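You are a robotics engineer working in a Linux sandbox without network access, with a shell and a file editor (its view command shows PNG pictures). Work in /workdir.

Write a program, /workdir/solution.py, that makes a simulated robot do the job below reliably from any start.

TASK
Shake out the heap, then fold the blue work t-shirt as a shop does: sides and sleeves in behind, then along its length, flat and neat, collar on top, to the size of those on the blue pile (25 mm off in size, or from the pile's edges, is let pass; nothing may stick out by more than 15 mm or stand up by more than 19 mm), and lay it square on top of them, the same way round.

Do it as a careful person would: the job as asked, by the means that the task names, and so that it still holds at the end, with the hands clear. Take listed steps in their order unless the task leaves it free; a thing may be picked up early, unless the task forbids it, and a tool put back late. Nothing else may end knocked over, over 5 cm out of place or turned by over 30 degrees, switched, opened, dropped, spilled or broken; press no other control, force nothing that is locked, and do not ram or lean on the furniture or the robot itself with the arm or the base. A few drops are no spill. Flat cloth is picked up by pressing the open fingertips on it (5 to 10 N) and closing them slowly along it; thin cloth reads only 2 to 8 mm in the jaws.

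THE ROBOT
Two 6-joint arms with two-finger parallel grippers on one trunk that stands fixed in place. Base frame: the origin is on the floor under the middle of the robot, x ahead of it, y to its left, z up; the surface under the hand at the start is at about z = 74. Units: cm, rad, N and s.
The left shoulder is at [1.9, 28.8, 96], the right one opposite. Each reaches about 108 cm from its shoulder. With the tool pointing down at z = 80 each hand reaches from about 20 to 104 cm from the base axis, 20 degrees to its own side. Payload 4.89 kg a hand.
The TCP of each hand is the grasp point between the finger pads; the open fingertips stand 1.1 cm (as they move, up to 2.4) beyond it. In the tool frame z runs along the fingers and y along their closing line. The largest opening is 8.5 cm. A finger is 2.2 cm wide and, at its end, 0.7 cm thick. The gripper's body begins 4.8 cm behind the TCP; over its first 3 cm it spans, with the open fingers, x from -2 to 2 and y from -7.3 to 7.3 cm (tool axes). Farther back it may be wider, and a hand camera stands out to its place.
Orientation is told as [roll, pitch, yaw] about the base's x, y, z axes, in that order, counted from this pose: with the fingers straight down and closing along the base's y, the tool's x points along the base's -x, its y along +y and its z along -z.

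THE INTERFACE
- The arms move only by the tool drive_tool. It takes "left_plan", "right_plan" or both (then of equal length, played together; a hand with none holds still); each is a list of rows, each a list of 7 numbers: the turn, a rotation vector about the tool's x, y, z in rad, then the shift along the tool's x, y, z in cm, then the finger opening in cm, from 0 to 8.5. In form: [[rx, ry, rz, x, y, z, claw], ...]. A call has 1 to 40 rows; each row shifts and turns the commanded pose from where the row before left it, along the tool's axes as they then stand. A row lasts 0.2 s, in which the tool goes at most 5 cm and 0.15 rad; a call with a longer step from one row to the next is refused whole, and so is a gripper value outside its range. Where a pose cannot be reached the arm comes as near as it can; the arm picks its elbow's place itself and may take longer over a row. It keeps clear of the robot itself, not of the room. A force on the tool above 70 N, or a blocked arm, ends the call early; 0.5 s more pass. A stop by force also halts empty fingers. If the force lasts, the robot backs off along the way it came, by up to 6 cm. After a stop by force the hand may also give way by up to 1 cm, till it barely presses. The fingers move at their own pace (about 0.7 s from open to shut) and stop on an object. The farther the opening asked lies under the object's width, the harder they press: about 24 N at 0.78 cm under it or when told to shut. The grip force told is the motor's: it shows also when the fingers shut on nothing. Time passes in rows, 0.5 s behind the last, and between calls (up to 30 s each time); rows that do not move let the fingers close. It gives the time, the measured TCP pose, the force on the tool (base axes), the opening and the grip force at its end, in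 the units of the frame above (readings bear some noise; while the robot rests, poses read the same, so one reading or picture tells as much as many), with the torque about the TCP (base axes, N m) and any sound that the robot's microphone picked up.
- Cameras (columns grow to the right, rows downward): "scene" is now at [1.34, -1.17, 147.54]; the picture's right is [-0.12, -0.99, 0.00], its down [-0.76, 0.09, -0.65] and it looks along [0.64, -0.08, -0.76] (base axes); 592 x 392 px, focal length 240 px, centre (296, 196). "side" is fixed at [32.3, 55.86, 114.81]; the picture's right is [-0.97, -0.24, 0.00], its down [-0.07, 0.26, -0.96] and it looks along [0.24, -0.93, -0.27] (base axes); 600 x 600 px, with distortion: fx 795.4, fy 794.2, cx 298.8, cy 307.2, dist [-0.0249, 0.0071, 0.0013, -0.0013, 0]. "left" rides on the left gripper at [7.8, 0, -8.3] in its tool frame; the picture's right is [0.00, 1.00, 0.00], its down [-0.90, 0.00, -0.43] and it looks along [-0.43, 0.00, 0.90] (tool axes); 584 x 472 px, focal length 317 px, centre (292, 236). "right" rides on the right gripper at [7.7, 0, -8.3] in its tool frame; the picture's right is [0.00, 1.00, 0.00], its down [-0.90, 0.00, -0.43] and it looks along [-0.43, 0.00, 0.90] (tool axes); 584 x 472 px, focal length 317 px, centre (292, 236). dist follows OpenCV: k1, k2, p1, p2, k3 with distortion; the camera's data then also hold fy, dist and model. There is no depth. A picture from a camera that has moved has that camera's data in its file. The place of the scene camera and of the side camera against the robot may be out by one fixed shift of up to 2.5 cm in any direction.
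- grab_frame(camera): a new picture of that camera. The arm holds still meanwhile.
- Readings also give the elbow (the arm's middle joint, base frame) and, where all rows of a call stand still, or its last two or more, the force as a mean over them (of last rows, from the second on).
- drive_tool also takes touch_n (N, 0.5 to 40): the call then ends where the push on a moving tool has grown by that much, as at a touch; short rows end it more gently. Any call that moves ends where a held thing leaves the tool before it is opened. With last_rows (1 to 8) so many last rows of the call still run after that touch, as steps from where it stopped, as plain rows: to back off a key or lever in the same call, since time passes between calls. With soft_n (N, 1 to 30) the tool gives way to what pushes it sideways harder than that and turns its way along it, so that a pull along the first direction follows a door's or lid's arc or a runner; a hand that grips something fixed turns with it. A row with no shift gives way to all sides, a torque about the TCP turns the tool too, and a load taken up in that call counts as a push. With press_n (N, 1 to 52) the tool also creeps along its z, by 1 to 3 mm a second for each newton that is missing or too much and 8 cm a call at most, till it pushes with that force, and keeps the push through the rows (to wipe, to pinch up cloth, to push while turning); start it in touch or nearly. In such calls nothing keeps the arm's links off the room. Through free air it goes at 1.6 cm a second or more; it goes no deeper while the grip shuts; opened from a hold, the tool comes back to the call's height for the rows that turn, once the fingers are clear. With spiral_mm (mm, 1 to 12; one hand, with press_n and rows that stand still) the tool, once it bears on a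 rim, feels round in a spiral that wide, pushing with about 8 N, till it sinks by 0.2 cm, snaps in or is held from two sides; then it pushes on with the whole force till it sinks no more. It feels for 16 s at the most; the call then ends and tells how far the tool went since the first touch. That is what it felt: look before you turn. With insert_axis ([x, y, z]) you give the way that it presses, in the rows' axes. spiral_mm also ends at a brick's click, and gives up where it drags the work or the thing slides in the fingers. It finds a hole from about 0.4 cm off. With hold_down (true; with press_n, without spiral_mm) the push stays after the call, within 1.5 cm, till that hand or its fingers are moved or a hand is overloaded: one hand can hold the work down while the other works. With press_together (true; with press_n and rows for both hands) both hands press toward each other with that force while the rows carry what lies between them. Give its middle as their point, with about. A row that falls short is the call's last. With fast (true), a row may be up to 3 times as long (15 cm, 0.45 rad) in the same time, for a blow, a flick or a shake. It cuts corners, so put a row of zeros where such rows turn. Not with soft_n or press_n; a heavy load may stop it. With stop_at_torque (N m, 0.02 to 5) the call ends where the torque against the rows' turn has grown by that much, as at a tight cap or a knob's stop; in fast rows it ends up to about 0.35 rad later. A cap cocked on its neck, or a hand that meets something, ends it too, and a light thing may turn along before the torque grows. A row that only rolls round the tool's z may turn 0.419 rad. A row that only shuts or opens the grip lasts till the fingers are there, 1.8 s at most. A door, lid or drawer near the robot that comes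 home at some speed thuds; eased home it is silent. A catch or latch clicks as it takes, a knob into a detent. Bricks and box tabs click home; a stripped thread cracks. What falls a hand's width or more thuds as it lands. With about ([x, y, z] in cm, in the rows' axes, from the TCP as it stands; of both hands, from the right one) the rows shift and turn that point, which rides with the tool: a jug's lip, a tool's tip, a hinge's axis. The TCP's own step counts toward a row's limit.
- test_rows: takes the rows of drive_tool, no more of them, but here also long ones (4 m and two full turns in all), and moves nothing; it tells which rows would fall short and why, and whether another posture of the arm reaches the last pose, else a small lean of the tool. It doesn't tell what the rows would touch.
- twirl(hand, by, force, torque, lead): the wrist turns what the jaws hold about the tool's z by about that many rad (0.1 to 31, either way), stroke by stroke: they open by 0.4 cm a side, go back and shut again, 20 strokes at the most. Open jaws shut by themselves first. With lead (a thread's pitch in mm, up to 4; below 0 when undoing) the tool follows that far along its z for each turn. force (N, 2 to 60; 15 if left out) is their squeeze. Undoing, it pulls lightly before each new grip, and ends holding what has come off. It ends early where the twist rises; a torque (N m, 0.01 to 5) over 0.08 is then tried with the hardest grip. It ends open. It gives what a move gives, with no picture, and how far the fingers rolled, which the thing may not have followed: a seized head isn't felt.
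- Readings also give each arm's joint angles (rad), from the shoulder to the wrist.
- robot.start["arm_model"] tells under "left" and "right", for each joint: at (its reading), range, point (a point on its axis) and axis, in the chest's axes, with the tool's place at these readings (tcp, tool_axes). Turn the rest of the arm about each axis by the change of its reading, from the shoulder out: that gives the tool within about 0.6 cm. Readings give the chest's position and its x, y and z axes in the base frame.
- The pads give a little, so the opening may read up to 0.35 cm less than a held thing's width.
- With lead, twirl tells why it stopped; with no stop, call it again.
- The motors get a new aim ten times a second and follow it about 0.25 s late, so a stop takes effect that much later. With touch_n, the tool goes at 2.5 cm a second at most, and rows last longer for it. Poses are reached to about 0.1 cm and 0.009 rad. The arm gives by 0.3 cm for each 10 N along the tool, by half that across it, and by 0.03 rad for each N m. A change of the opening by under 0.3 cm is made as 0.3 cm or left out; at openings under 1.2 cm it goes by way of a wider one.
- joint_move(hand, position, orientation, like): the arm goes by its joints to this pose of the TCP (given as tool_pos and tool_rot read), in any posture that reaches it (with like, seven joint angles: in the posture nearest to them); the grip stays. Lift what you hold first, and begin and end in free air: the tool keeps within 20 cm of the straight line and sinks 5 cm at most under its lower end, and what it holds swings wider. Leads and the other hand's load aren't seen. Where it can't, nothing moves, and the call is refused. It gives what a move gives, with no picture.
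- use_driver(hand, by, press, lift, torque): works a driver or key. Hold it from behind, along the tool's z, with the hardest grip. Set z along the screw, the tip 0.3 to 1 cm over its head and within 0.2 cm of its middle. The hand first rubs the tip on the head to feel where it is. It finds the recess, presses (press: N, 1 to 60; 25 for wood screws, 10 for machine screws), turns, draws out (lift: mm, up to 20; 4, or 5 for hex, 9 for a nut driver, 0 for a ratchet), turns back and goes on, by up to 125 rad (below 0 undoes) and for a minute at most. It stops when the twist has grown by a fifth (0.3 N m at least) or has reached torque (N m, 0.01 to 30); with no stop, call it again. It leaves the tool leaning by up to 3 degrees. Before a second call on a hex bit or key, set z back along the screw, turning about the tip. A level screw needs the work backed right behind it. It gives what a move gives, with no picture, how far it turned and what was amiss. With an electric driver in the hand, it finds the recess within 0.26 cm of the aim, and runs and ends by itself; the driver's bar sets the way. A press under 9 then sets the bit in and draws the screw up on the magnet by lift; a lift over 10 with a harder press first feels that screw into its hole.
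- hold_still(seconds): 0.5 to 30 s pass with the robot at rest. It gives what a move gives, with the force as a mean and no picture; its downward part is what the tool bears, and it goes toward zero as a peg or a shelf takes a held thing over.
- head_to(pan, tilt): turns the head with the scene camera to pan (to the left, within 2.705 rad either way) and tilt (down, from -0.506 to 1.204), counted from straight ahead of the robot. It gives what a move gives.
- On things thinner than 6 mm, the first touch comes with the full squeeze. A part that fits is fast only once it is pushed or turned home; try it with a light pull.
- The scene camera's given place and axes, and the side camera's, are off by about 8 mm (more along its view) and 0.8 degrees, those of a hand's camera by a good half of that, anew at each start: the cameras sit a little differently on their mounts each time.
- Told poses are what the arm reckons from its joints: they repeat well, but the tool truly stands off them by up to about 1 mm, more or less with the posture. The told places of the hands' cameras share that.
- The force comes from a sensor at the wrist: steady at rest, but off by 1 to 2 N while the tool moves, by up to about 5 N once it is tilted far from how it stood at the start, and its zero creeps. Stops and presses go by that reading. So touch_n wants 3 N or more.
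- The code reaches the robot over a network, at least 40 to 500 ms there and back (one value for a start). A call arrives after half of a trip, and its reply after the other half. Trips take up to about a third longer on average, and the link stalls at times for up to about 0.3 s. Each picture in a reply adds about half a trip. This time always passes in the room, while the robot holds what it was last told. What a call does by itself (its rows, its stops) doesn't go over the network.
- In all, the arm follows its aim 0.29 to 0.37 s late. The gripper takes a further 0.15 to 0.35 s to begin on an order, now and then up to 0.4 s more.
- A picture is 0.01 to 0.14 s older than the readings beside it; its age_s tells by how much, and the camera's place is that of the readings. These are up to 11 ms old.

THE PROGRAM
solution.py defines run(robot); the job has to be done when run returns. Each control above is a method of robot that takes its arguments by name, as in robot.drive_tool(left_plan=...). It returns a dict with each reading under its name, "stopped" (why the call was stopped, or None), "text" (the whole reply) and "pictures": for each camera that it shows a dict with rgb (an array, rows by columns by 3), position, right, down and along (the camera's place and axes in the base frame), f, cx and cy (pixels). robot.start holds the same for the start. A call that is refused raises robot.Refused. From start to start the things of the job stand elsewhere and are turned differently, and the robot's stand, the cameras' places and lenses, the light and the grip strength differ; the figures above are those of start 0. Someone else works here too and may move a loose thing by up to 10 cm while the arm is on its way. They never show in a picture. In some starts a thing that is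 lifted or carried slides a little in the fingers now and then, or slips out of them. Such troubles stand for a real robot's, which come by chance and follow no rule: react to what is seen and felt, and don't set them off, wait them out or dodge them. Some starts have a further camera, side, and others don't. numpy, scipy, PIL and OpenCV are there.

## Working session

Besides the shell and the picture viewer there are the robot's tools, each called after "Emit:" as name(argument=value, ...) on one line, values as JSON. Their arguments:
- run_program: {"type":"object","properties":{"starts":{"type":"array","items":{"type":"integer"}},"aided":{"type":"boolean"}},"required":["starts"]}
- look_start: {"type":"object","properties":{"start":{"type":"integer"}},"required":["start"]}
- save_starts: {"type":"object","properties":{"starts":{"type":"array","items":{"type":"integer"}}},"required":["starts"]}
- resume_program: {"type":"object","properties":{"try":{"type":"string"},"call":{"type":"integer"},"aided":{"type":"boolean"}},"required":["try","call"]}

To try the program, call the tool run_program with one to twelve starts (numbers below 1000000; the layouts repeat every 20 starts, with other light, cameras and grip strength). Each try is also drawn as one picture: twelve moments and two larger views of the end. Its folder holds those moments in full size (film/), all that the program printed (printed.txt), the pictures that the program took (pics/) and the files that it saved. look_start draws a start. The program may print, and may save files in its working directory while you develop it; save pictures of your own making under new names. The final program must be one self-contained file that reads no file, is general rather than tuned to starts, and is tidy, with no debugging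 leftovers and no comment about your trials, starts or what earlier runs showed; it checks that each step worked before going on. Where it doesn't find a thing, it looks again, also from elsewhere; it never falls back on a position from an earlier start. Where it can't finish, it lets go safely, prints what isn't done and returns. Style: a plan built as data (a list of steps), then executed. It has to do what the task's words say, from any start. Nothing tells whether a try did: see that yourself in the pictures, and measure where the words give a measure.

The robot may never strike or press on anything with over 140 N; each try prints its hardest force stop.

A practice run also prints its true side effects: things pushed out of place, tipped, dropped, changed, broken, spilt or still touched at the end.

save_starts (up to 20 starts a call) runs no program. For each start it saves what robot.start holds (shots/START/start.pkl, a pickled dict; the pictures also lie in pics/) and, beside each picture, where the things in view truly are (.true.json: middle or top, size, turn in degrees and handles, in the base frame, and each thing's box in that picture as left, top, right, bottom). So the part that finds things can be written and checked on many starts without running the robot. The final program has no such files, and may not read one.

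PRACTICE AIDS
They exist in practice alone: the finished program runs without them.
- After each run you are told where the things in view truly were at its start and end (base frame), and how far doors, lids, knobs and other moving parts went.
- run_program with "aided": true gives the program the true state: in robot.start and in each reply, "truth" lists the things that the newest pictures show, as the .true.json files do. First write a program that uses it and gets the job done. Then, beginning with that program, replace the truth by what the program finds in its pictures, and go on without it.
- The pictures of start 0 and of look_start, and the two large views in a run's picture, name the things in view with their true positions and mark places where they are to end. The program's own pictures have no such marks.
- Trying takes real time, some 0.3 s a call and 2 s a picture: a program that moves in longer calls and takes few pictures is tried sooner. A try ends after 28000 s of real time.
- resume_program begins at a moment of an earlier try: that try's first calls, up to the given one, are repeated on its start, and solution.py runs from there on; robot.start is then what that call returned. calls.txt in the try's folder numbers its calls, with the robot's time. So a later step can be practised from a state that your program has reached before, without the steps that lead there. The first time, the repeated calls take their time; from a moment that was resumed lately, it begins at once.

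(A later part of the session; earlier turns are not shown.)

```bash
cd /workdir; cat src/b_see.py
```

```text
# ---------------------------------------------------------------- seeing

PIXELS = 4.0                                    # of the plan view, per cm
CORNER = np.array([16.0, -64.0])                # base x, y of the plan view's first pixel
GRID = CORNER + np.stack(np.indices((392, 568)), -1) / PIXELS
NEAR_BENCH = (GRID > [BENCH_X[0] - 4, BENCH_Y[0] - 1]).all(-1) & (GRID < [BENCH_X[1] + 1, BENCH_Y[1]]).all(-1)
RIB_PITCH = 1.24
NECKLINE = np.array([(2.4, 0), (2.0, 4.0), (0.2, 7.9), (1.8, 9.7), (6.8, 21.0)])    # along, across


def project(picture, points):
    """The columns and rows at which a picture shows points in space."""
    rays = points - picture['position']
    scale = picture['f'] / np.maximum(rays @ picture['along'], 1e-3)
    return np.array([picture['cx'] + scale * (rays @ picture['right']), picture['cy'] + scale * (rays @ picture['down'])])


def resample(pictures, points):
    """What the pictures show at a grid of points in space, blended, and where any of them shows it."""
    total, weights = np.zeros(points.shape), np.zeros(points.shape[:2])
    for picture in pictures:
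        u, v = project(picture, points)
        rgb = np.ascontiguousarray(picture['rgb'])
        margin = np.min([u, rgb.shape[1] - 1 - u, v, picture.get('last_row', rgb.shape[0] - 1) - v], 0)
        weight = np.clip(margin / 25, 0, 1) ** 2
        total += weight[..., None] * cv2.remap(rgb, u.astype('f'), v.astype('f'), cv2.INTER_LINEAR)
        weights += weight
    return (total / np.maximum(weights, 1e-9)[..., None]).astype('f'), weights > 0


def plan_view(pictures, z):
    return resample(pictures, np.dstack([GRID, np.full(GRID.shape[:2], z)]))


def remounted(picture, error):
    """The picture with its camera shifted and turned along its own right, down and along axes."""
    axes = np.array([picture['right'], picture['down'], picture['along']]).T
    right, down, along = (axes @ Rotation.from_rotvec(error[3:6]).as_matrix()).T
    return {**picture, 'position': picture['position'] + axes @ error[:3], 'right': right, 'down': down, 'along': along}


def camera_aim(camera_point, tilt, yaw=0.0):
    """The aim that puts a hand's camera at a point, looking down and by tilt ahead."""
    lean = heading(yaw) * (tilt - 0.444)
    return to(np.asarray(camera_point) - tool_axes(yaw, lean) @ [7.8, 0, -8.3], yaw, lean, 8.5)


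def hand_picture(arms, hand):
    """A hand camera's picture, marked to be used only above the fingertips."""
    picture = remounted(arms.picture(hand), arms.mount_error[hand])
    picture['last_row'] = picture['cy'] + 0.12 * picture['f']
    return picture


def look_down(arms, over, tilts=(0.19, 0.72)):
    """Pictures from the left hand's camera, high over a point, with the right hand out of the way."""
    pictures = []
    for tilt in tilts:
        arms.move([dict(left=camera_aim([*over, 126], tilt), right=parked('right'))])
        pictures.append(hand_picture(arms, 'left'))
    return pictures


def blue(view):
    red, green, blue_ = cv2.GaussianBlur(view, (0, 0), 0.8).transpose(2, 0, 1)
    return ((blue_ - red) / (blue_ + red + 12) > 0.17) & (green < 150)


def patches(mask):
    """A mask's separate patches with their holes filled, the largest first."""
    labels, count = ndimage.label(ndimage.binary_opening(mask, iterations=2))
    areas = np.bincount(labels.ravel(), minlength=count + 1)[1:]
    return [ndimage.binary_fill_holes(labels == 1 + k) for k in np.argsort(-areas)[:4] if areas[k] > 40 * PIXELS ** 2]


def depth_in(mask):
    """How many pixels inside a mask's outline each pixel lies; below 0 outside."""
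    return ndimage.distance_transform_edt(mask) - ndimage.distance_transform_edt(~mask)


def area(mask):
    return mask.sum() / PIXELS ** 2


def polygon(mask, tolerance):
    """The corners of a mask's outline, counter-clockwise."""
    contours, _ = cv2.findContours(mask.astype('u1'), cv2.RETR_EXTERNAL, cv2.CHAIN_APPROX_NONE)
    corners = CORNER + cv2.approxPolyDP(max(contours, key=len), tolerance * PIXELS, True)[:, 0, ::-1] / PIXELS
    return corners if cv2.contourArea(corners.astype('f'), True) > 0 else corners[::-1]


def box_round(mask, angle=0.0, trim=0.6):
    """The snuggest rectangle round a mask, but for stray bits, lying roughly along angle."""
    points, boxes = GRID[mask][::3], []
    for turn in angle + np.radians(np.arange(-40, 40, 0.5)):
        box = Frame(np.zeros(2), turn)
        low, high = np.percentile(box.local(points), [trim, 100 - trim], axis=0)
        length, width = (high - low) / (1 - trim / 50)
        boxes.append(Frame(box.at(*(low + high) / 2 - [length / 2, 0]), turn, length, width))
    return min(boxes, key=lambda box: box.length * box.width)


def fit_neck(mask, guess, half_width, turn):
    """Fits the line of collar and shoulders to a mask's outline. Returns its frame and mean misfit."""
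    across = np.arange(-half_width, half_width + 0.1, 0.5)
    line = np.c_[np.interp(np.abs(across), NECKLINE[:, 1], NECKLINE[:, 0]), across]
    inside = depth_in(mask) / PIXELS

    def frame(shift):
        return Frame(guess.at(*shift[:2]), guess.angle + turn * shift[2])

    def misfit(shift):
        neck = frame(shift)
        return ndimage.map_coordinates(inside, ((neck.origin + line @ neck.axes - CORNER) * PIXELS).T, order=1)

    fits = [optimize.least_squares(misfit, [0, shift, 0], loss='soft_l1', f_scale=0.4, diff_step=1e-3, max_nfev=25)
            for shift in (-6, -3, 0.1, 3, 6)]
    best = min(fits, key=lambda fit: fit.cost)
    return frame(best.x), np.abs(best.fun).mean()


def rib_directions(view, mask):
    """The knit's ribs run from collar to hem. Gives their direction, doubled, as a complex number up to 1."""
    def smooth(image, cm):
        return cv2.GaussianBlur(image.astype('f'), (0, 0), cm * PIXELS)

    inner = ndimage.binary_erosion(mask & blue(view), iterations=2)
    grey = np.log(view.sum(2) + 30)
    grey = np.clip(grey - smooth(grey * inner, 0.6) / (smooth(inner, 0.6) + 1e-3), -0.03, 0.03) * inner
    places, total, weights = np.stack(np.indices(mask.shape), -1) / PIXELS, 0, 1e-30
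    for angle in np.radians(np.arange(0, 180, 10)):
        phase = (places @ left_of(heading(angle))).astype('f') * (2 * np.pi / RIB_PITCH)
        weight = (smooth(grey * np.cos(phase), 1.5) ** 2 + smooth(grey * np.sin(phase), 1.5) ** 2).astype(float) ** 2
        total, weights = total + weight * np.exp(2j * angle), weights + weight
    return total / weights * inner


def bite_at(mask, corner, depth=1.4):
    """Where to pinch a corner of the cloth."""
    cloth = GRID[mask]
    near = cloth[size(cloth - corner) < size(cloth - corner).min() + 6]
    close = near[size(near - corner) < size(near - corner).min() + 2.5]
    tip = close[np.argmax(close @ (corner - near.mean(0)))]
    return tip + depth * unit(near[size(near - tip) < 4].mean(0) - tip)


def corner_pairs(view, mask, just_held):
    """Pairs of outline corners, best first, by how likely they are the hem's ends or the two sleeves:
    sharp corners on a line across the ribs, best of all with a straight edge of the hem's length between."""
    cloth, ribs = GRID[mask], rib_directions(view, mask)[mask]
    corners = polygon(mask, 1.3)
    sharpness = [1 - (size(cloth - corner) < 6).sum() / (np.pi * (6 * PIXELS) ** 2 / 2) for corner in corners]
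    pairs = []
    for i, j in combinations([k for k, sharp in enumerate(sharpness) if sharp > 0.22], 2):
        ends = corners[[i, j]]
        length = size(ends[1] - ends[0])
        chord = Frame(ends[0], angle_of(ends[1] - ends[0]), length, 12)
        band = chord.covers(cloth)
        if length < 30 or band.sum() < 3 * length * PIXELS ** 2:
            continue
        crossing = -(ribs[band] * np.exp(-2j * chord.angle)).real.sum() / max(np.count_nonzero(ribs[band]), 1)
        bulge = min(np.abs(chord.local(part)[:, 1]).max() for part in (corners[i:j + 1], np.r_[corners[j:], corners[:i + 1]]))
        hem = (crossing > 0.35) * np.clip(2 - bulge / 3, 0, 1) * np.clip(1.3 - abs(length - 47) / 12, 0, 1)
        again = just_held is not None and size(ends[:, None] - just_held[None]).min(1).max() < 12
        pairs.append((crossing + hem + min(sharpness[i], 0.5) + min(sharpness[j], 0.5) + length / 200 - 1.5 * again, ends))
    return sorted(pairs, key=lambda pair: -pair[0])


def edge(frame, mask, along, side):
    """How far out from the middle line the cloth reaches, on one side."""
    local = frame.local(GRID[mask])
    across = np.sort(side * local[np.abs(local[:, 0] - along) < 1, 1])
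    return across[-4] if len(across) > 8 else 0.0


def far_end(frame, mask, across, half_width=1.5):
    """How far along the cloth reaches, in one lane."""
    local = frame.local(GRID[mask])
    along = np.sort(local[np.abs(local[:, 1] - across) < half_width, 0])
    return along[-int(4 * half_width)] if len(along) > 8 * half_width else 0.0
```

```bash
cd /workdir; sed -n 1,420p src/c_job.py
```

```text
# ---------------------------------------------------------------- handling cloth

HANG_AT, HANG_Z = np.array([46.0, -2.0]), 150.0
TUNE = dict(loop=1.7, taper=0.6, cuff=3, sleeve_z=3.0, hem_z=1.8, taut=0.5, arc=0.8, h_depth=3.4, t_depth=4.0, s_lean=0.6, s_slide=2.8, s_force=3,
            bite=2.4, h_open=4.0, hem_at=10.2, h_end=0.6, h_back=0.2, h_mid=0.25, h_taut=0.3, h_wide=1.5, end_z=2.6, high=0.85,
            f_bite=1.6, f_in=3.0, f_open=5.0, f_lean=0.9, f_start=1.5, f_turn=0.5, f_end=-0.6, f_z=1.8, f_hang=0.0, f_taut=0.0)
THICK = 0.6                                     # jaws wider than this hold more than one corner


@dataclass
class Job:
    """What the steps know and hand on to one another."""
    arms: Arms
    pile: Frame = None
    pile_z: float = BENCH_Z + 3
    shirt: Frame = None
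    cloth: np.ndarray = None                    # where the shirt was last seen in the plan view
    just_held: np.ndarray = None
    print_seen: bool = False


def shirt_in(job, pictures, z=BENCH_Z + 0.4):
    """The plan view of some pictures, and the shirt's patch in it."""
    view, valid = plan_view(pictures, z)
    found = patches(blue(view) & valid & NEAR_BENCH & ~job.pile.covers(GRID, 2.5))
    expect(found, 'the shirt is not to be seen')
    return view, found[0]


def survey(job, z=BENCH_Z + 0.4):
    view, job.cloth = shirt_in(job, look_down(job.arms, (53, -9)), z)
    return view, job.cloth


def pinch(arms, grips, z=BENCH_Z, opening=4.0, force=7):
    """Presses the open fingertips on the cloth and closes them along it; grips is hand -> (point, yaw)."""
    aside, over, near, down, nudge = {}, {}, {}, {}, {}
    for hand, (point, yaw) in grips.items():
        lean = lean_for(hand, [*point, z + 3])
        if size(lean) > 0.01:                   # both fingertips have to stay level with the bench
            radial = nearest_angle(angle_of(lean), yaw, np.pi)
            yaw = radial + np.clip(yaw - radial, -0.8, 0.8)
            lean = heading(yaw) * (lean @ lean) / (heading(yaw) @ lean)
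        tilt = size(lean)
        low = tips_at(point + unit(lean) * min(3 * tilt, 1) * 0.8 * np.cos(tilt),
                      z + 0.75 - 0.75 * (opening / 7) ** 2 * np.cos(tilt) + 1.1 * np.sin(tilt), lean)['point']
        aside[hand] = to([min(point[0], 70), SIDE[hand] * max(SIDE[hand] * point[1], 16), z + 28], yaw, claw=opening)
        over[hand], near[hand], down[hand] = (to(np.add(low, [0, 0, up]), yaw, lean, opening) for up in (11, 2, 0))
        nudge[hand] = np.r_[0.12 * heading(yaw), 0]
    arms.move([aside] * (len(grips) - 1) + [over, near, {**down, 'rows': 2}])
    closing = [opening, opening, *np.linspace(opening, 1.2, 5)[1:]]
    arms.move([{h: to(by=nudge[h] * (-1) ** k, claw=claw) for h in grips} for k, claw in enumerate(closing)]
              + [each(grips, claw=0), each(grips)], press_n=force)
    expect(all(arms.holds(h) for h in grips), 'a pinch has caught no cloth')


def scoop(arms, frame, bites, spin, opening):
    """Slides a finger of each hand along the bench under a side edge and shuts the other finger on it.
    bites is hand -> (along, across) in frame, where the fingertips end; spin is as in Arms.abreast."""
    over, down, slide = {}, {}, {}
    for h in HANDS:
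        inward, point = -SIDE[h] * frame.axes[1], frame.at(*bites[h])
        lean = lean_for(h, [*point, BENCH_Z + 3], TUNE['s_lean'] * inward)
        middle = middle_yaw(h, point, lean)
        yaw = np.clip(frame.angle - SIDE[h] * spin, middle - 2.9, middle + 2.9)
        lowest = min((tool_axes(yaw, lean) @ [x, y * (opening / 2 + 0.7), FINGERTIP - 1.3 * (opening / 8.5) ** 2])[2]
                     for x in (-1.1, 1.1) for y in (-1, 1))
        low = np.r_[tips_at(point - TUNE['s_slide'] * inward, 0, lean)['point'][:2], BENCH_Z + 0.15 - lowest]
        over[h], down[h] = to(low + [*(-2 * inward), 9], yaw, lean, opening), to(low, yaw, lean, opening)
        slide[h] = to(by=[*(TUNE['s_slide'] / 4 * inward), 0])
    arms.move([{h: to([min(over[h]['point'][0], 70), SIDE[h] * 20 - 8, 105], over[h]['yaw'], claw=opening) for h in HANDS},
               over, {**down, 'step': 3}, {}])
    closing = [each(claw=claw) for claw in (*np.linspace(opening, 1.2, 4)[1:], 0, 0)]
    for part in ([[each()] + [slide] * 4, closing] if TUNE.get('split') else [[each()] + [slide] * 4 + closing]):
        arms.move(part, press_n=TUNE['s_force'])
    expect(all(arms.holds(h) for h in HANDS), 'a hand has missed the edge')


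def pinch_pair(arms, points, body, **how):
    """Pinches an edge with both hands, closing along the line between them; body is a point on the rest."""
    angle = angle_of(-left_of(points['left'] - points['right']))
    spin = np.pi * ((body - points['left']) @ heading(angle) > 0)
    grips = {}
    for h in HANDS:
        yaw = angle - SIDE[h] * spin
        arms.half_turn[h] = SIDE[h] * np.pi * (abs(yaw - arm_plane(h, points[h])[0]) > 3.5)
        grips[h] = points[h], yaw + arms.half_turn[h]
    pinch(arms, grips, **how)


def pinch_tip(job, hand, cloth, anchor):
    """Pinches the tip of the cloth that lies farthest from anchor, after a close look at it."""
    def tip_of(mask):
        points = GRID[mask & (GRID[..., 0] > BENCH_X[0] + 1)]
        expect(len(points), 'the shirt hangs off the bench')
        return points[np.argmax(size(points - anchor))]

    rough = tip_of(cloth)
    job.arms.move([{hand: camera_aim([*rough, BENCH_Z + 30], 0.26)}])
    _, cloth = shirt_in(job, [hand_picture(job.arms, hand)], BENCH_Z + 0.7)
    tip = tip_of(cloth & (size(GRID - rough) < 11))
    job.arms.half_turn[hand] = 0.0
    yaw = nearest_angle(angle_of(tip - anchor) + np.pi / 2, 0, np.pi)
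    pinch(job.arms, {hand: (bite_at(cloth, tip, 1.8), yaw)}, opening=4.5)


def shaking(hands):
    return [each(hands, by=[0, 0, -14]), each(hands, by=[0, 0, 14])] * 2


def hanging_view(arms, top):
    """The scene camera's view of the upright plane that the shirt hangs in. Returns it, the shirt's patch,
    and for each pixel how far down from top and how far across it lies (not a number where unseen)."""
    down, across = np.meshgrid(np.arange(12, 88, 1 / PIXELS), np.arange(-30, 19, 1 / PIXELS), indexing='ij')
    view, valid = resample([arms.picture('scene')],
                           np.dstack([np.full(down.shape, HANG_AT[0]), HANG_AT[1] + across, top - FINGERTIP - down]))
    found = [mask for mask in patches(blue(view) & valid) if down[mask].min() < 24]
    expect(found, 'the shirt does not hang from the hands')
    return view, found[0], np.where(valid, down, np.nan), across


def trail(arms, hand):
    """Shakes the shirt from one hand and lowers it sideways, so that its lowest tip trails on the bench."""
    side, top = SIDE[hand], HANG_Z + 8
    arms.move([{hand: to(by=[0, 0, 8]), OTHER[hand]: to(by=[0, 0, 8], claw=4.5)},
               {hand: to([52, (arms.place(hand)[1] + HANG_AT[1]) / 2, 122], 0), OTHER[hand]: parked(OTHER[hand])},
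               {hand: to([*HANG_AT, top])}, *shaking([hand]), {'rows': 3}])
    expect(arms.holds(hand), 'the shirt has slipped from the hand')
    _, cloth, down, _ = hanging_view(arms, top)
    length = np.nanmax(down[cloth])
    start, end, z = -3 - 17 * side, -3 + 24 * side, min(BENCH_Z + length + 7, top)
    arms.move([{hand: to([50, start, z])}, {'rows': 2},
               {hand: to([58, end, max(z - 46, BENCH_Z + 10)], lean=(0, -0.4 * side)), 'step': 7}])


def hang(job):
    """Hangs the shirt taut between the hands and shakes it. Returns how far down it reaches, and
    whether it hangs open from the hem's corners."""
    arms = job.arms
    span = np.clip(arms.span() - 3, 24, 64)
    arms.move([each(by=[0, 0, 10]), arms.abreast(HANG_AT + [9, 0], 108, span), arms.abreast(HANG_AT, HANG_Z, span)])
    arms.move([{'step': 1, **{h: to(by=[0, SIDE[h] * (82 - span) / 2, 0]) for h in HANDS}}], touch_n=3.5)
    span = arms.span() - 1.2
    arms.move([arms.abreast(HANG_AT, HANG_Z, span), *shaking(HANDS), {'rows': 3}])
    expect(all(arms.holds(h) for h in HANDS), 'the shirt has slipped from a hand')
    view, cloth, down, across = hanging_view(arms, HANG_Z)
    depth = np.nanmax(down[cloth])
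    shoulders = [np.nanmax(down[cloth & (np.abs(across - lane) < 2)], initial=0) for lane in (-16, 16)]
    body = (np.abs(across) < 15) & (down < 48)
    upright = abs(np.angle(rib_directions(view, cloth)[body].mean())) < 0.3
    job.print_seen = (cloth & ~blue(view) & (np.abs(across) < 12)).sum() > 8 * PIXELS ** 2
    return depth, 42 < span < 51 and 58 < depth < 74 and min(shoulders) > 49 and cloth[body].mean() > 0.95 and upright


def drag_on(arms, lane, span):
    """Waypoints that lower the hanging shirt before the bench and draw it on, the hands ending at lane's origin."""
    def way(x, z, **how):
        return arms.abreast(lane.at((x - lane.origin[0]) / np.cos(lane.angle)), z, span, lane.angle, **how)

    before, end = BENCH_X[0] - 6, lane.origin[0]
    return [way(before, HANG_Z, step=8), {'rows': 2}, way(before, HANG_Z - 20), way(before + 18, BENCH_Z + 22, step=8),
            way(end - 15, BENCH_Z + 8, spin=0.4, step=8), way(end, BENCH_Z + 3.9, spin=0, step=5)]


def put_down(job, waypoints):
    """Plays the waypoints, lets go with both hands and notes where."""
    job.arms.move([*waypoints, each(claw=4.5), each(by=[0, 0, 12])])
    job.just_held = np.array([job.arms.place(h)[:2] for h in HANDS])
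    job.arms.move(job.arms.withdrawn())


def spread(job, depth):
    """Lays the hanging shirt out on the bench."""
    span = job.arms.span()
    lane = Frame(np.array([np.clip(BENCH_X[0] + depth + 6, 84, 98), max(-13, span / 2 - 42)]), 0.0)
    put_down(job, drag_on(job.arms, lane, span))


def collar_frame(mask, angle):
    """The frame of a shirt whose sides are folded in, from the collar along roughly angle; the collar's misfit."""
    box = box_round(mask, angle)
    neck, misfit = fit_neck(mask, Frame(box.at(-2), box.angle), box.width / 2 - 2, turn=0)
    start = box.local(neck.origin)[0]
    return Frame(box.at(start), box.angle, box.length - start, box.width), misfit


# ---------------------------------------------------------------- the steps

def see_pile(job, pictures):
    view, valid = plan_view(pictures, job.pile_z - 0.6)
    found = [(mask, box_round(mask, np.pi)) for mask in patches(blue(view) & valid & NEAR_BENCH)]
    found = [mask for mask, box in found if 600 < area(mask) > 0.9 * box.length * box.width and box.length < 50]
    return collar_frame(found[0], np.pi)[0] if found else None


def look_at_pile(job):
    """Measures the pile anew; it keeps the old measure while the shirt lies against the pile."""
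    job.pile = see_pile(job, look_down(job.arms, job.pile.at(job.pile.length / 2), (0.02, 0.5))) or job.pile


def calibrate(job):
    """Finds how the left hand's camera sits on its mount, from several views of the print on the pile."""
    pictures, spots = [], []
    for offset, tilt, yaw in (((0, 0, 46), 0.5, 0), ((0, 0, 46), 0.1, 0), ((0, -30, 46), 0.15, 0), ((0, -6, 24), 0.4, 0),
                              ((0, -6, 24), 0.1, -1.5), ((-12, -20, 44), -0.25, -1.5), ((6, -6, 44), 0.2, -2.6),
                              ((0, -4, 44), 0.3, -1.3)):
        job.arms.move([dict(left=camera_aim(np.r_[job.pile.at(job.pile.length / 2), job.pile_z] + offset, tilt, yaw))])
        picture = job.arms.picture('left')
        picture['last_row'] = picture['cy'] + 0.2 * picture['f']
        view, valid = plan_view([picture], job.pile_z)
        warm = np.clip((view[..., 0] - view[..., 2]) / (view.sum(2) + 30) + 0.03, 0, None) * job.pile.covers(GRID, -4)
        warm *= valid
        spot = (GRID * warm[..., None]).sum((0, 1)) / max(warm.sum(), 1e-9)
        if warm.sum() > 5 and valid[size(GRID - spot) < 8].all():
            pictures.append(picture)
            spots.append(np.r_[spot, job.pile_z])

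    def misfit(guess):
        errors = [project(remounted(p, guess), np.r_[guess[6:], job.pile_z]) - project(p, s) for p, s in zip(pictures, spots)]
        return np.r_[np.ravel(errors) / 0.5, guess[:6] / [0.5, 0.5, 0.8, 0.008, 0.008, 0.008]]

    if len(pictures) >= 4:
        job.arms.mount_error['left'] = optimize.least_squares(misfit, np.r_[np.zeros(6), spots[0][:2]]).x[:6]


def find_pile(job):
    arms, pictures, job.pile = job.arms, [], None
    arms.call('head_to', pan=0.0, tilt=0.8)
    for y in (40, 15, -15):
        pictures += look_down(arms, (53, y))
        job.pile = job.pile or see_pile(job, pictures[-2:])
        if job.pile:
            break
    expect(job.pile, 'the pile is not to be seen')
    arms.move([dict(left=tips_at(job.pile.at(job.pile.length / 2), BENCH_Z + 11, yaw=0, claw=0))])
    expect(arms.move([dict(left=to(by=[0, 0, -10]), step=1)], touch_n=3), 'the top of the pile is not to be felt')
    job.pile_z = arms.place('left')[2] - FINGERTIP
    arms.move([dict(left=to(by=[0, 0, 10], claw=4))])
    calibrate(job)
    look_at_pile(job)


def shake_out(job):
    """Goes from tip to lowest tip, hand to hand, till two far corners are held; then spreads the shirt."""
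    arms = job.arms
    _, cloth = survey(job)
    middle = GRID[cloth].mean(0)
    hand = 'left' if GRID[cloth][np.argmax(size(GRID[cloth] - middle)), 1] > 10 else 'right'
    if hand == 'right':
        arms.move([dict(left=parked('left'))])
    pinch_tip(job, hand, cloth, middle)
    for turn in range(4):
        trail(arms, hand)
        thin, anchor = arms.width(hand) < THICK, arms.place(hand)[:2]
        _, cloth = shirt_in(job, [arms.picture('scene')])
        hand = OTHER[hand]
        pinch_tip(job, hand, cloth & (SIDE[hand] * (GRID[..., 1] - anchor[1]) > 17), anchor)
        if turn > 0 and thin:
            break
    spread(job, hang(job)[0])


def take_hem(job):
    """Takes up the likeliest pair of corners; if that is not the hem, spreading from it lays the hem bare."""
    for _ in range(4):
        view, cloth = survey(job)
        choices = []
        for score, ends in corner_pairs(view, cloth, job.just_held):
            ways = [dict(zip(HANDS, order)) for order in (ends, ends[::-1])]
            if score > 0.6 and max(map(room_for, ways)) > 0:
                choices.append(max(ways, key=room_for))
        expect(choices, 'no pair of corners lies open')
        pinch_pair(job.arms, {h: bite_at(cloth, choices[0][h]) for h in HANDS}, GRID[cloth].mean(0))
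        depth, by_hem = hang(job)
        if by_hem:
            return
        spread(job, depth)
    raise Setback('the hem has not come to hand')


def turn_round(job):
    """If the front faces the robot, lays the hem down pointing away from it and changes hands."""
    arms, span = job.arms, job.arms.span()
    if not job.print_seen:
        return
    put_down(job, [arms.abreast((53, -22), 145, span - 2, 0.7, step=9), arms.abreast((55, -25), 113, span, 0.9, step=8),
                   arms.abreast((61, -17), 92, span, 1.3, 1.0, step=7), arms.abreast((64, 0), 77.6, span, np.pi / 2, 0, step=6)])
    _, cloth = survey(job)
    corners = {h: bite_at(cloth, held + [0, 3] + 3 * unit(held - job.just_held.mean(0)))
               for h, held in zip(HANDS, job.just_held[::-1])}
    pinch_pair(arms, corners, GRID[cloth].mean(0))
    expect(hang(job)[1], 'the shirt does not hang open from its hem')
    expect(not job.print_seen, 'the front still faces the robot')


def lay_face_down(job):
    """Lays the shirt out beside the pile, collar near."""
    beside = GRID[job.pile.covers(GRID) & (np.abs(GRID[..., 0] - BENCH_X[0] - 18) < 8)][:, 1].min() - 36
    lane = Frame(np.array([BENCH_X[0] + 66.5, -4.0]), np.arctan2(-4 - beside, 47))
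    put_down(job, drag_on(job.arms, lane, job.arms.span()))
    job.just_held = None
    view, cloth = survey(job)
    neck, misfit = fit_neck(cloth, Frame(lane.at(lane.local(GRID[cloth])[:, 0].min()), lane.angle), 18, turn=1)
    end = far_end(lane, cloth, 0, 6) - 6
    hem = lane.at(end, (edge(lane, cloth, end, 1) - edge(lane, cloth, end, -1)) / 2)
    job.shirt = Frame(neck.origin, angle_of(hem - neck.origin), size(hem - neck.origin) + 6)
    expect(misfit < 0.8 and job.shirt.length > 64, 'the shirt does not lie flat')
    expect((~blue(view) & ndimage.binary_erosion(cloth, iterations=8)).sum() < 8 * PIXELS ** 2, 'the shirt lies face up')


def fold_side(job, side):
    """Turns one side over the back, taut between a hand at the sleeve and a hand at the hem."""
    arms, shirt, cloth = job.arms, job.shirt, job.cloth
    far, near = HANDS[::side]
    outward = side * shirt.axes[1]
    sleeve = TUNE['cuff'] + max(range(12, 20), key=lambda along: edge(shirt, cloth, along, side))
    hem = far_end(shirt, cloth, side * 20) - 1.8
    along = {near: sleeve, far: hem}
    crease = {near: job.pile.width / 2 + TUNE['loop'], far: job.pile.width / 2 + TUNE['loop'] - TUNE['taper']}
    reach = {h: edge(shirt, cloth, along[h], side) - 1.4 - crease[h] for h in HANDS}

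    def over(hand, turn):
        low, lean, taut = (TUNE['sleeve_z'], 0.8, -1) if hand == near else (TUNE['hem_z'], 0, 1)
        point = shirt.at(along[hand] + taut * TUNE['taut'] * np.sin(turn), side * (crease[hand] + reach[hand] * np.cos(turn)))
        return tips_at(point, BENCH_Z + TUNE['arc'] * reach[hand] * np.sin(turn) + low * turn / np.pi, outward * lean)

    arms.move([{far: parked(far)}])
    pinch(arms, {near: (shirt.at(sleeve, side * (crease[near] + reach[near])), shirt.angle)}, opening=3.5)
    arms.move([{near: tips_at(shirt.at(sleeve, side * 23), BENCH_Z + max(crease[near] + reach[near] - 23, 4), outward * 0.8)},
               {far: to([*shirt.at(hem - 22, side * 34), BENCH_Z + 22], shirt.angle)}])
    pinch(arms, {far: (shirt.at(hem, side * (crease[far] + reach[far])), shirt.angle)}, opening=3.5)
    arms.move([{'step': 5, **{h: over(h, turn) for h in HANDS}} for turn in np.linspace(1.0, np.pi, 6)])
    expect(all(arms.holds(h) for h in HANDS), 'the side has slipped from a hand')
    arms.move([{near: to(claw=2.2), far: to(claw=3.5)},
               {near: to(by=[*(-3 * outward), 2.5]), far: to(by=[*(-2 * outward), 0.4]), 'rows': 2}, each(by=[0, 0, 9]),
               *arms.withdrawn()])


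def fold_sides(job):
    for side in (1, -1):
        fold_side(job, side)
        _, cloth = survey(job, BENCH_Z + 0.7)
    job.shirt, misfit = collar_frame(cloth, job.shirt.angle)
    expect(misfit < 1.0 and abs(job.shirt.width - job.pile.width) < 2.5, 'the sides have not folded in evenly')


def fold_length(job):
    """Carries the hem up to the shoulders by the two side edges, turning the hands over with it."""
    arms, shirt, cloth, T = job.arms, job.shirt, job.cloth, TUNE
    hem = {h: far_end(shirt, cloth, SIDE[h] * 3, 3) for h in HANDS}
    scoop(arms, shirt, {h: (hem[h] - T['bite'], SIDE[h] * (edge(shirt, cloth, hem[h] - 4, SIDE[h]) - T['h_depth'])) for h in HANDS}, 0, T['h_open'])
    start, tips = {h: arms.state(h) for h in HANDS}, {h: shirt.local(arms.tip(h)[:2]) for h in HANDS}
    middle = (tips['left'][1] + tips['right'][1]) / 2

    def way(turn):
        aims, part = {'step': 6}, turn / np.pi
        for h in HANDS:
            fold = (hem[h] + T['hem_at']) / 2
            reach, inward = tips[h][0] - fold, -SIDE[h] * shirt.axes[1]
            lean = start[h][4:6] * (1 - part) + (T['h_end'] * inward - T['h_back'] * shirt.axes[0]) * part + T['h_mid'] * np.sin(turn) * inward
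            aims[h] = tips_at(shirt.at(fold + reach * np.cos(turn), tips[h][1] - middle * part + SIDE[h] * (T['h_taut'] * np.sin(turn) + T['h_wide'] * min(4 * part, 1))),
                              BENCH_Z + 1 + T['high'] * reach * np.sin(turn) + (T['end_z'] - 1) * part, lean,
                              yaw=start[h][3] - SIDE[h] * turn)
        return aims

    ways = [way(turn) for turn in np.linspace(0, np.pi, 9)[1:]]
    for part in ([ways[:1], ways[1:4], ways[4:]] if T.get('split') else [ways]):
        arms.move(part, ease=2)
    expect(all(arms.holds(h) for h in HANDS), 'the hem has slipped from a hand')
    outward = {h: to(by=[*(SIDE[h] * 4.5 * shirt.axes[1]), 0.3]) for h in HANDS}
    arms.move([each(claw=2.6), {**outward, 'rows': 3}, each(by=[0, 0, 12], lean=(0, 0))])
    _, cloth = survey(job, BENCH_Z + 1.3)
    job.shirt, misfit = collar_frame(cloth, shirt.angle)
    expect(abs(job.shirt.length - job.pile.length - 2.5) < 2.5 and abs(job.shirt.width - job.pile.width) < 3,
           'the folded shirt is not the size of the pile')


def lay_on_pile(job):
    """Lifts the shirt by its fold, lands the collar at the far end of the pile and lays the rest toward the robot."""
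    arms, shirt, T = job.arms, job.shirt, TUNE
    if T.get('look', 1):
        look_at_pile(job)
    pile, drop = job.pile, shirt.length - T['f_bite']
    half = (edge(shirt, job.cloth, drop - 2, 1) + edge(shirt, job.cloth, drop - 2, -1)) / 2 - T['f_in']
    skew = {'left': 0.0, 'right': T['f_turn']}
    pinch(arms, {h: (shirt.at(drop, SIDE[h] * half), shirt.angle - SIDE[h] * np.pi / 2 - skew[h]) for h in HANDS},
          z=BENCH_Z + 0.7, opening=T['f_open'], force=8)
    end = drop + (pile.length - shirt.length) / 2 + T['f_end']

    def way(frame, along, z, flip, lean=0.0, step=6):
        """flip goes from -1, with the shirt on the robot's side of the hands, to 1, with it beyond them."""
        ahead = Frame(frame.at(along), nearest_angle(frame.angle, 0, np.pi))
        return {'step': step, **{h: tips_at(ahead.at(0, SIDE[h] * (half + T['f_taut'])), z, lean * heading(ahead.angle + skew[h]),
                                            yaw=ahead.angle - SIDE[h] * np.pi / 2 + flip * skew[h]) for h in HANDS}}

    start, top, lean = T['f_start'], job.pile_z + drop + T['f_hang'], T['f_lean']
    parts = [[way(shirt, drop - 2, BENCH_Z + 8, -1), way(shirt, 0.6 * drop, BENCH_Z + 0.7 * drop, -0.5), way(shirt, 0.5 * drop, top + 3, 0, 0.2)],
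             [way(pile, start, top + 3, 1, lean, 5), {'rows': 2}],
             [way(pile, start, top - 1, 1, lean, 3), way(pile, start + 0.3 * (end - start), top - 0.3 * drop, 1, lean, 4)],
             [way(pile, end - 4, job.pile_z + 5.5, 1, 0.5, 4), way(pile, end, job.pile_z + T['f_z'], 1, 0.3, 2)]]
    for part in (parts if T.get('split') else [sum(parts[:2], []), sum(parts[2:], [])]):
        arms.move(part, ease=5)
    back = np.r_[pile.axes[0], 0.2]
    arms.move([each(claw=3.5), {**each(by=2 * back), 'rows': 2}, each(by=[0, 0, 12], lean=(0, 0))])


def let_go(job):
    """Sets down whatever is held in the middle of the bench, and takes the hands clear."""
    arms = job.arms
    holding = [h for h in HANDS if arms.holds(h)]
    half = min(arms.span() / 2, 20) if len(holding) == 2 else 0
    free = {h: parked(h) for h in HANDS if h not in holding}
    moves = [[{h: to(by=[0, 0, 6 * (arms.place(h)[2] < 130)]) for h in HANDS}, free]]
    if holding:
        moves += [[{h: to([x, SIDE[h] * half - 12, z], 0) for h in holding} for x, z in ((48, 145), (56, 115), (74, 82))]]
    for waypoints in moves + [[each(claw=4.5), each(holding, by=[0, 0, 12])], [{h: parked(h) for h in HANDS}]]:
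        try:
            arms.move(waypoints)
        except (Setback, arms.robot.Refused):
            continue
```

```bash
cd /workdir; sed -n 420,900p src/c_job.py; cat src/hooks.py; cat mk.sh
```

```text
            continue
    job.just_held = None


# ---------------------------------------------------------------- the plan

@dataclass
class Step:
    name: str
    do: Callable
    back_to: str                                # where to go on if the step does not come off


PLAN = [
    Step('find the pile', find_pile, back_to='find the pile'),
    Step('shake out the heap', shake_out, back_to='shake out the heap'),
    Step('take up the hem', take_hem, back_to='shake out the heap'),
    Step('turn the back to the robot', turn_round, back_to='take up the hem'),
    Step('lay the shirt face down', lay_face_down, back_to='take up the hem'),
    Step('fold in the sides and sleeves', fold_sides, back_to='shake out the heap'),
    Step('fold along the length', fold_length, back_to='shake out the heap'),
    Step('lay the shirt on the pile', lay_on_pile, back_to='shake out the heap'),
]
MOST_SETBACKS = 12


def run(robot):
    job, names = Job(Arms(robot)), [step.name for step in PLAN]
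    index = setbacks = 0
    while index < len(PLAN):
        step = PLAN[index]
        try:
            step.do(job)
            index += 1
        except (Setback, robot.Refused) as reason:
            print(f'Could not {step.name}: {reason}')
            let_go(job)
            setbacks += 1
            if setbacks > MOST_SETBACKS:
                print('Not done:', '; '.join(names[index:]))
                return
            index = names.index(step.back_to)
    job.arms.move([{h: parked(h) for h in HANDS}])
    print('The shirt lies folded on the pile.')


# ---- practice-only logging
import time as _time, pickle as _pickle, traceback as _tb
_LOG=open('log.txt','w'); _TXT=open('texts.txt','w'); np.set_printoptions(legacy='1.25')
def _f(x):
    if isinstance(x,Frame): return f'F({x.origin[0]:.1f},{x.origin[1]:.1f},{np.degrees(x.angle):.1f}deg,{x.length:.1f}x{x.width:.1f})'
    if isinstance(x,np.ndarray): return str(np.round(x,1).tolist()).replace(' ','')
    if isinstance(x,(tuple,list)): return '('+','.join(map(_f,x))+')'
    if isinstance(x,dict): return _f(list(x.values()))
    return str(round(x,2)) if isinstance(x,float) else str(x)
def log(*a): print(*map(_f,a),file=_LOG,flush=True)
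class _Stop(BaseException): pass
_S=dict(n=0,truth='',t0=None,cap=1e9,last=None,step='',stop_at=())
_call=Arms.call
def _logged(s,name,**k):
    t=_time.time(); t0=s.reading['t']
    if _S['t0'] is None: _S['t0']=t0
    o=_call(s,name,**k); _S['n']+=1; L=s.reading; n=_S['n']
    tr=[x for x in (o.get('truth') or []) if x.get('name','').startswith('blue')]
    if name=='grab_frame':
        _pickle.dump({'pic':o['pictures'][k['camera']],'truth':o.get('truth'),'mount':s.mount_error.get(k['camera'])},open(f'p{n:03d}.pkl','wb'))
        if tr:
            x=str([tr[0][a] for a in ('top_z','own_corners','neck','lies_open')]).replace(' ',''); _S['last']=tr[0]
            if x!=_S['truth']: log(f'#{n} pic',k['camera'],x)
            _S['truth']=x
        return o
    extra=[l[:150] for l in o.get('text','').split('\n') if 'reach' in l or 'short' in l or 'sound' in l]
    log(f"#{n} t={L['t']} dt={L['t']-t0:.1f} n={max([len(v) for a,v in k.items() if a.endswith('plan')]+[0])} r={_time.time()-t:.0f}", *[f"|{np.round(L[h+'_tool_pos'],1).tolist()} w={L[h+'_grip_width']} F={np.round(L[h+'_wrist_force']).astype(int).tolist()}".replace(', ',',') for h in HANDS],(o.get('stopped') or '')[:90],*extra)
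    _TXT.write(f'#{n} {name} '+o.get('text','')+'\n'); _TXT.flush()
    if _S['step'] in _S.get('film',()) and name=='drive_tool' and (min(L[h+'_tool_pos'][2] for h in HANDS)<100 or any(s.holds(h) for h in HANDS)):
        for c in _S['cams']+['scene']*(_S['step']=='lay_on_pile')+list(HANDS)*('press_n' in k and _S.get('close',0)): cv2.imwrite(f's{n:03d}_{c}.jpg',s.robot.grab_frame(camera=c)['pictures'][c]['rgb'][:,:,::-1])
    return o
Arms.call=_logged
def keep(name,view,mask=None,marks=()):
    _pickle.dump({'view':np.ascontiguousarray(np.clip(view[:,:,::-1],0,255).astype('u1')),'mask':mask,'marks':marks,'truth':_S['last']},open(f"v{_S['n']:03d}_{name}.pkl",'wb'))
def _wrap(name,after):
    f=globals()[name]
    def g(*a,**k):
        r=f(*a,**k); after(r,*a,**k); return r
    globals()[name]=g
_wrap('survey',lambda r,job,*a,**k:keep(_S['step'],*r))
_wrap('see_pile',lambda r,job,p:log('  pile',r,job.pile_z))
_wrap('calibrate',lambda r,job:log('  mount',job.arms.mount_error['left']*[10,10,10,1000,1000,1000]))
def _hung(r,job):
    log('  hang',r,job.arms.span(),'print',job.print_seen)
    if not r[1] and job.arms.reading['t']-_S['t0']>_S['cap']: log('CAP'); raise _Stop()
_wrap('hang',_hung)
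_wrap('hanging_view',lambda r,arms,top:(log('  hangs',float(np.nanmax(r[2][r[1]]))),cv2.imwrite(f"h{_S['n']:03d}.jpg",r[0][:,::-1,::-1].astype('u1'))))
_wrap('shirt_in',lambda r,job,p,*a:(keep('scene',*r),log('  edges',[(round(edge(job.shirt,r[1],v,1),1),round(edge(job.shirt,r[1],v,-1),1)) for v in (7,11,18,26,34,42,50,58,64)])) if _S['step']=='fold_sides' and len(p)==1 else 0)
_wrap('fit_neck',lambda r,*a,**k:log('  neck',r))
_wrap('collar_frame',lambda r,m,a:log('  collar',r,[(round(edge(r[0],m,v,1),1),round(edge(r[0],m,v,-1),1)) for v in range(6,int(r[0].length),6)]))
_wrap('corner_pairs',lambda r,*a:log('  pairs',r[:3]))
_pinch=pinch
def pinch(arms,grips,**k):
    log('  pinch',list(grips),grips); _pinch(arms,grips,**k)
def _step(step):
    do=step.do; tag=step.tag=do.__name__
    def g(job):
        t=job.arms.reading['t']-(_S['t0'] or 0)
        if t>_S['cap'] and tag in ('shake_out','take_hem'): log('CAP'); raise _Stop()
        _S['step']=tag; log('STEP',tag,job.shirt)
        try: do(job)
        except Setback as e:
            log('SETBACK',tag,e)
            if any(w in str(e) for w in _S.get('go_on',())) and 23<job.shirt.width<36 and (job.shirt.length>64 if tag=='fold_sides' else 30<job.shirt.length<42): return
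            if tag in _S['stop_at']: raise _Stop()
            raise
        finally:
            if tag=='fold_length' and _S.get('profile') and job.shirt.length<50: job.arms.move([dict(left=camera_aim([job.shirt.at(18)[0],job.shirt.at(18)[1]+40,86],1.3,-1.57))]); job.arms.picture('left'); job.arms.move([dict(left=to(by=[0,0,25]))])
        if tag=='lay_on_pile': _final(job)
    step.do=g
def _side(job):
    P=job.pile; job.arms.move([dict(left=camera_aim([P.at(P.length/2)[0],4,84],1.35,1.57))]); job.arms.picture('left')
def _final(job):
    arms,P=job.arms,job.pile
    def top():
        pics=look_down(arms,P.at(P.length/2),(0.02,0.5))
        keep('pile',plan_view(pics,job.pile_z+1.8)[0],None,[[P.at(a,c) for a,c in ((0,-P.width/2),(0,P.width/2),(P.length,P.width/2),(P.length,-P.width/2))]])
    top(); _side(job)
    if not _S.get('press'): return
    arms.move([dict(left=to(by=[0,0,15]))])
    for a,c in ((P.length-2.5,P.width/2-2.5),(P.length-2.5,0),(P.length-2.5,2.5-P.width/2)):
        X=P.at(a,c); lean=lean_for('left',[*X,82])
        arms.move([dict(left=tips_at(X,job.pile_z+9,lean,yaw=0,claw=2.0)),dict(left=to(by=[0,0,-4]))])
        arms.move([dict(left=to(by=[0,0,-6]),step=1)],touch_n=12); arms.move([dict(left=to(by=[0,0,9]))]); arms.picture('left')
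    top(); _side(job)


for _s in PLAN: _step(_s)
_run=run
def run(robot):
    _S['cams']=['side' if 'side' in robot.start.get('pictures',()) else 'scene']
    if _S.get('variants'):
        k=int(np.argmin([size(np.array(p)-robot.start['left_tool_pos']) for p,_ in _S['variants']])); TUNE.update(_S['variants'][k][1]); log('VARIANT',str(_S['variants'][k][1]))
    if _S.get('resume'):
        name,pile,z,mount,angle=_S['resume']
        def setup(job):
            job.pile,job.pile_z=Frame(np.array(pile[:2]),np.radians(pile[2]),*pile[3:]),z; job.arms.mount_error['left']=np.array(mount)/[10,10,10,1000,1000,1000]
            _S['step']='setup'; _,cloth=survey(job,BENCH_Z+(0.7 if name=='fold_length' else 1.3)); job.shirt=collar_frame(cloth,angle)[0]
        PLAN[:]=[Step('setup',setup,'setup')]+PLAN[[s.tag for s in PLAN].index(name):]
    try: _run(robot)
    except _Stop: pass
    except Exception: log('CRASH',_tb.format_exc()); raise
#!/bin/bash
# usage: mk.sh [extra python lines for practice]
cd /workdir; cat src/a_head.py src/b_see.py src/c_job.py > src/final.py; cat src/final.py src/hooks.py > solution.py; for l in "$@"; do echo "$l" >> solution.py; done
```

```bash
cd /workdir; cat runs/015_start4/log.txt | cut -c1-260; cat tmp/s5.py; ls runs/015_start4 runs/015_start4/film
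```

```text
#1 t=294.6 dt=2.1 n=6 r=2 |[58.1,-9.1,115.8] w=8.53 F=[0,0,0] |[38.1,-38.0,132.1] w=4.05 F=[0,0,0] 
#2 pic left [78.4,[[101.2,-0.1,75.6],[102.5,-10.1,76.4],[46.8,-14.4,76.1],[44.8,-4.4,75.7]],[35.8,-9.4,74.2],0.55]
#3 t=297.1 dt=2.5 n=2 r=4 |[63.0,-8.9,120.1] w=8.53 F=[1,0,0] |[38.0,-38.0,132.0] w=4.05 F=[1,0,0] 
  neck (F(33.9,-9.5,3.4deg,0.0x0.0),0.2)
  collar (F(33.9,-8.9,3.4deg,68.7x28.4),0.2) ((14.3,14.3),(14.4,14.3),(14.3,14.2),(14.2,14.1),(14.1,14.2),(14.0,14.1),(13.9,14.1),(13.8,14.0),(13.7,13.9),(13.6,14.0),(12.8,13.6))
STEP fold_length F(33.9,-8.9,3.4deg,68.7x28.4)
#5 t=301.1 dt=4.0 n=13 r=6 |[98.1,8.8,77.6] w=4.08 F=[0,0,0] |[100.2,-19.4,77.6] w=4.05 F=[2,3,1] 
#6 t=303.3 dt=2.2 n=5 r=10 |[98.4,5.9,77.5] w=4.08 F=[0,0,1] |[100.0,-16.5,77.4] w=4.08 F=[2,2,1] 
#7 t=316.4 dt=13.1 n=5 r=113 |[98.8,5.2,76.6] w=0.45 F=[0,0,4] |[100.4,-16.0,76.7] w=0.45 F=[1,2,6] 
#8 t=318.7 dt=2.3 n=3 r=16 |[96.7,5.4,86.6] w=0.4 F=[0,0,0] |[98.4,-16.4,86.6] w=0.35 F=[2,3,0] 
#9 t=321.3 dt=2.6 n=7 r=22 |[69.3,4.5,103.1] w=0.35 F=[0,-1,0] |[70.9,-18.5,103.3] w=0.35 F=[2,3,0] 
#10 t=324.2 dt=2.9 n=9 r=27 |[39.9,2.4,78.6] w=0.4 F=[0,0,0] |[41.2,-19.4,78.5] w=0.35 F=[2,2,1] 
#11 t=327.1 dt=2.9 n=6 r=24 |[39.6,6.9,90.9] w=2.6 F=[0,0,0] |[41.5,-23.8,90.8] w=2.55 F=[0,0,0] 
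#12 t=330.4 dt=3.3 n=10 r=5 |[58.4,-9.2,116.0] w=8.53 F=[0,0,-1] |[38.0,-37.7,132.1] w=3.95 F=[0,0,0] 
#13 pic left [79.0,[[39.1,-1.9,74.6],[39.4,-22.1,75.5],[47.0,-14.4,75.5],[45.2,-4.5,75.5]],[36.0,-9.3,74.2],0.3]
#14 t=332.0 dt=1.6 n=2 r=1 |[62.7,-9.0,120.2] w=8.53 F=[0,0,0] |[38.0,-38.0,132.0] w=3.95 F=[0,1,-1] 
  neck (F(34.3,-9.5,3.4deg,0.0x0.0),0.24)
  collar (F(34.3,-9.4,3.4deg,35.3x30.9),0.24) ((14.6,15.2),(14.7,15.6),(15.6,15.5),(15.5,15.6),(15.4,15.2))
SETBACK fold_length the folded shirt is not the size of the pile
#16 t=334.8 dt=2.8 n=6 r=2 |[52.5,20.4,86.4] w=8.53 F=[0,0,0] |[38.0,-38.0,132.0] w=3.95 F=[0,1,0] 
#18 t=336.9 dt=2.1 n=3 r=2 |[52.7,20.3,111.4] w=8.53 F=[0,0,-1] |[38.0,-38.0,132.0] w=3.95 F=[0,0,0] 
STEP lay_on_pile F(34.3,-9.4,3.4deg,35.3x30.9)
#19 t=341.0 dt=4.1 n=16 r=12 |[39.5,5.8,77.7] w=5.53 F=[0,0,0] |[41.5,-24.2,77.7] w=5.47 F=[2,2,0] 
#20 t=343.4 dt=2.4 n=5 r=17 |[39.7,3.0,77.5] w=5.53 F=[0,1,0] |[41.3,-21.4,77.7] w=5.47 F=[2,2,0] 
#21 t=358.8 dt=15.4 n=5 r=184 |[39.7,2.3,76.9] w=0.85 F=[0,0,5] |[41.3,-20.8,77.0] w=0.75 F=[3,4,6] 
#22 t=362.0 dt=3.2 n=6 r=46 |[40.9,2.7,81.8] w=0.8 F=[0,0,-1] |[42.3,-20.9,81.8] w=0.68 F=[2,3,0] 
#23 t=365.9 dt=3.9 n=12 r=65 |[56.9,4.0,111.4] w=0.75 F=[0,0,-2] |[58.3,-20.5,111.5] w=0.68 F=[2,3,0] 
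#24 t=370.1 dt=4.2 n=14 r=59 |[37.8,48.9,111.7] w=0.75 F=[1,-2,0] |[44.6,26.5,111.6] w=0.68 F=[2,3,-1] 
#25 t=373.5 dt=3.4 n=10 r=37 |[47.4,51.9,99.4] w=0.75 F=[1,-2,0] |[54.4,29.4,99.3] w=0.68 F=[1,4,0] 
#26 t=377.7 dt=4.2 n=14 r=57 |[68.3,58.2,82.0] w=0.72 F=[-2,-4,8] |[75.2,35.8,81.8] w=0.68 F=[0,6,1] 
#27 t=381.9 dt=4.2 n=6 r=48 |[63.9,62.7,93.9] w=3.25 F=[1,-1,0] |[73.4,31.5,94.1] w=3.2 F=[2,4,0] 
#28 t=385.9 dt=4.0 n=8 r=4 |[64.6,44.0,115.4] w=8.53 F=[-1,0,-1] |[37.9,-37.9,132.0] w=4.0 F=[0,1,0] 
#29 pic left [81.8,[[69.4,59.4,79.6],[78.2,37.4,79.0],[62.2,40.4,79.2],[56.5,49.4,78.8]],[75.3,53.4,78.1],0.3]
#30 t=387.6 dt=1.7 n=2 r=2 |[69.1,43.9,118.1] w=8.53 F=[0,0,0] |[38.0,-38.0,132.0] w=4.0 F=[0,0,0] 
#32 t=390.0 dt=2.4 n=6 r=4 |[61.0,15.3,85.0] w=8.53 F=[0,-1,0] |[38.0,-38.1,132.0] w=4.0 F=[0,0,0] 
#34 t=392.8 dt=2.8 n=6 r=4 |[38.0,46.2,131.8] w=4.0 F=[0,0,0] |[38.0,-38.0,132.1] w=4.0 F=[0,0,0] 
import sys; sys.path.insert(0,'/workdir/dev')
from drive import *
base=dict(S.TUNE,split=1)
def f(a):
    name,kw=a; S.TUNE.clear(); S.TUNE.update(base); S.TUNE.update(kw); job=load('strip_'+name); job.arms.robot.verbose=0; do(job,'fold_length'); m=job.arms.robot
    X,Y=(30,76),(-32,12)
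    ims=[label(top(job,5,X,Y),name+str(list(kw.items())).replace("'",'').replace(' ',''))]; L=S._f(job.shirt)
    m.film=[]; do(job,'lay_on_pile'); cs=sorted({fr[0] for fr in m.film}); print(L,cs)
    for c in cs[-4:-2]:
        n,x,pose=[fr for fr in m.film if fr[0]==c][-1]
        if c==cs[-4]: ims.append(render(m.cl,(76,122),(26,70),5,X=np.c_[x[:,2],x[:,1],-x[:,0]])[0]); print({h:(pose[h][0].round(1),pose[h][1][:,2].round(2)) for h in pose})
        ims.append(marks(sideview(m.cl,x,5,(48,92),(76,122)),pose,lambda p:((p[0]-48)*5,(122-p[2])*5)))
    ims.append(top(job,5,(38,84),(22,66))); ims.append(top(job,5,(38,84),(22,66),under=True))
    loc=job.pile.local(m.cl.x[:,:2]); print(name,kw,'extent',loc.min(0).round(1),loc.max(0).round(1),S._f(job.pile))
    return np.hstack(ims)
V=eval(sys.argv[1]); out(par(f,[(n,v) for n in sys.argv[2] for v in V]),1)
runs/015_start4:
calls.txt
film
film.png
log.txt
p002.pkl
p004.pkl
p013.pkl
p015.pkl
p017.pkl
p029.pkl
p031.pkl
p033.pkl
pics
printed.txt
s005_scene.jpg
s006_left.jpg
s006_right.jpg
s006_scene.jpg
s007_left.jpg
s007_right.jpg
s007_scene.jpg
s008_scene.jpg
s009_scene.jpg
s010_scene.jpg
s011_scene.jpg
s016_scene.jpg
s019_scene.jpg
s020_left.jpg
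s020_right.jpg
s020_scene.jpg
s021_left.jpg
s021_right.jpg
s021_scene.jpg
s022_scene.jpg
s023_scene.jpg
s024_scene.jpg
s025_scene.jpg
s026_scene.jpg
s027_scene.jpg
s032_scene.jpg
solution.py
texts.txt
v004_setup.pkl
v015_fold_length.pkl
v031_pile.pkl

runs/015_start4/film:
00_0s.png
01_38s.png
02_94s.png
03_151s.png
04_226s.png
05_301s.png
06_341s.png
07_362s.png
08_370s.png
09_374s.png
10_382s.png
11_393s.png
```

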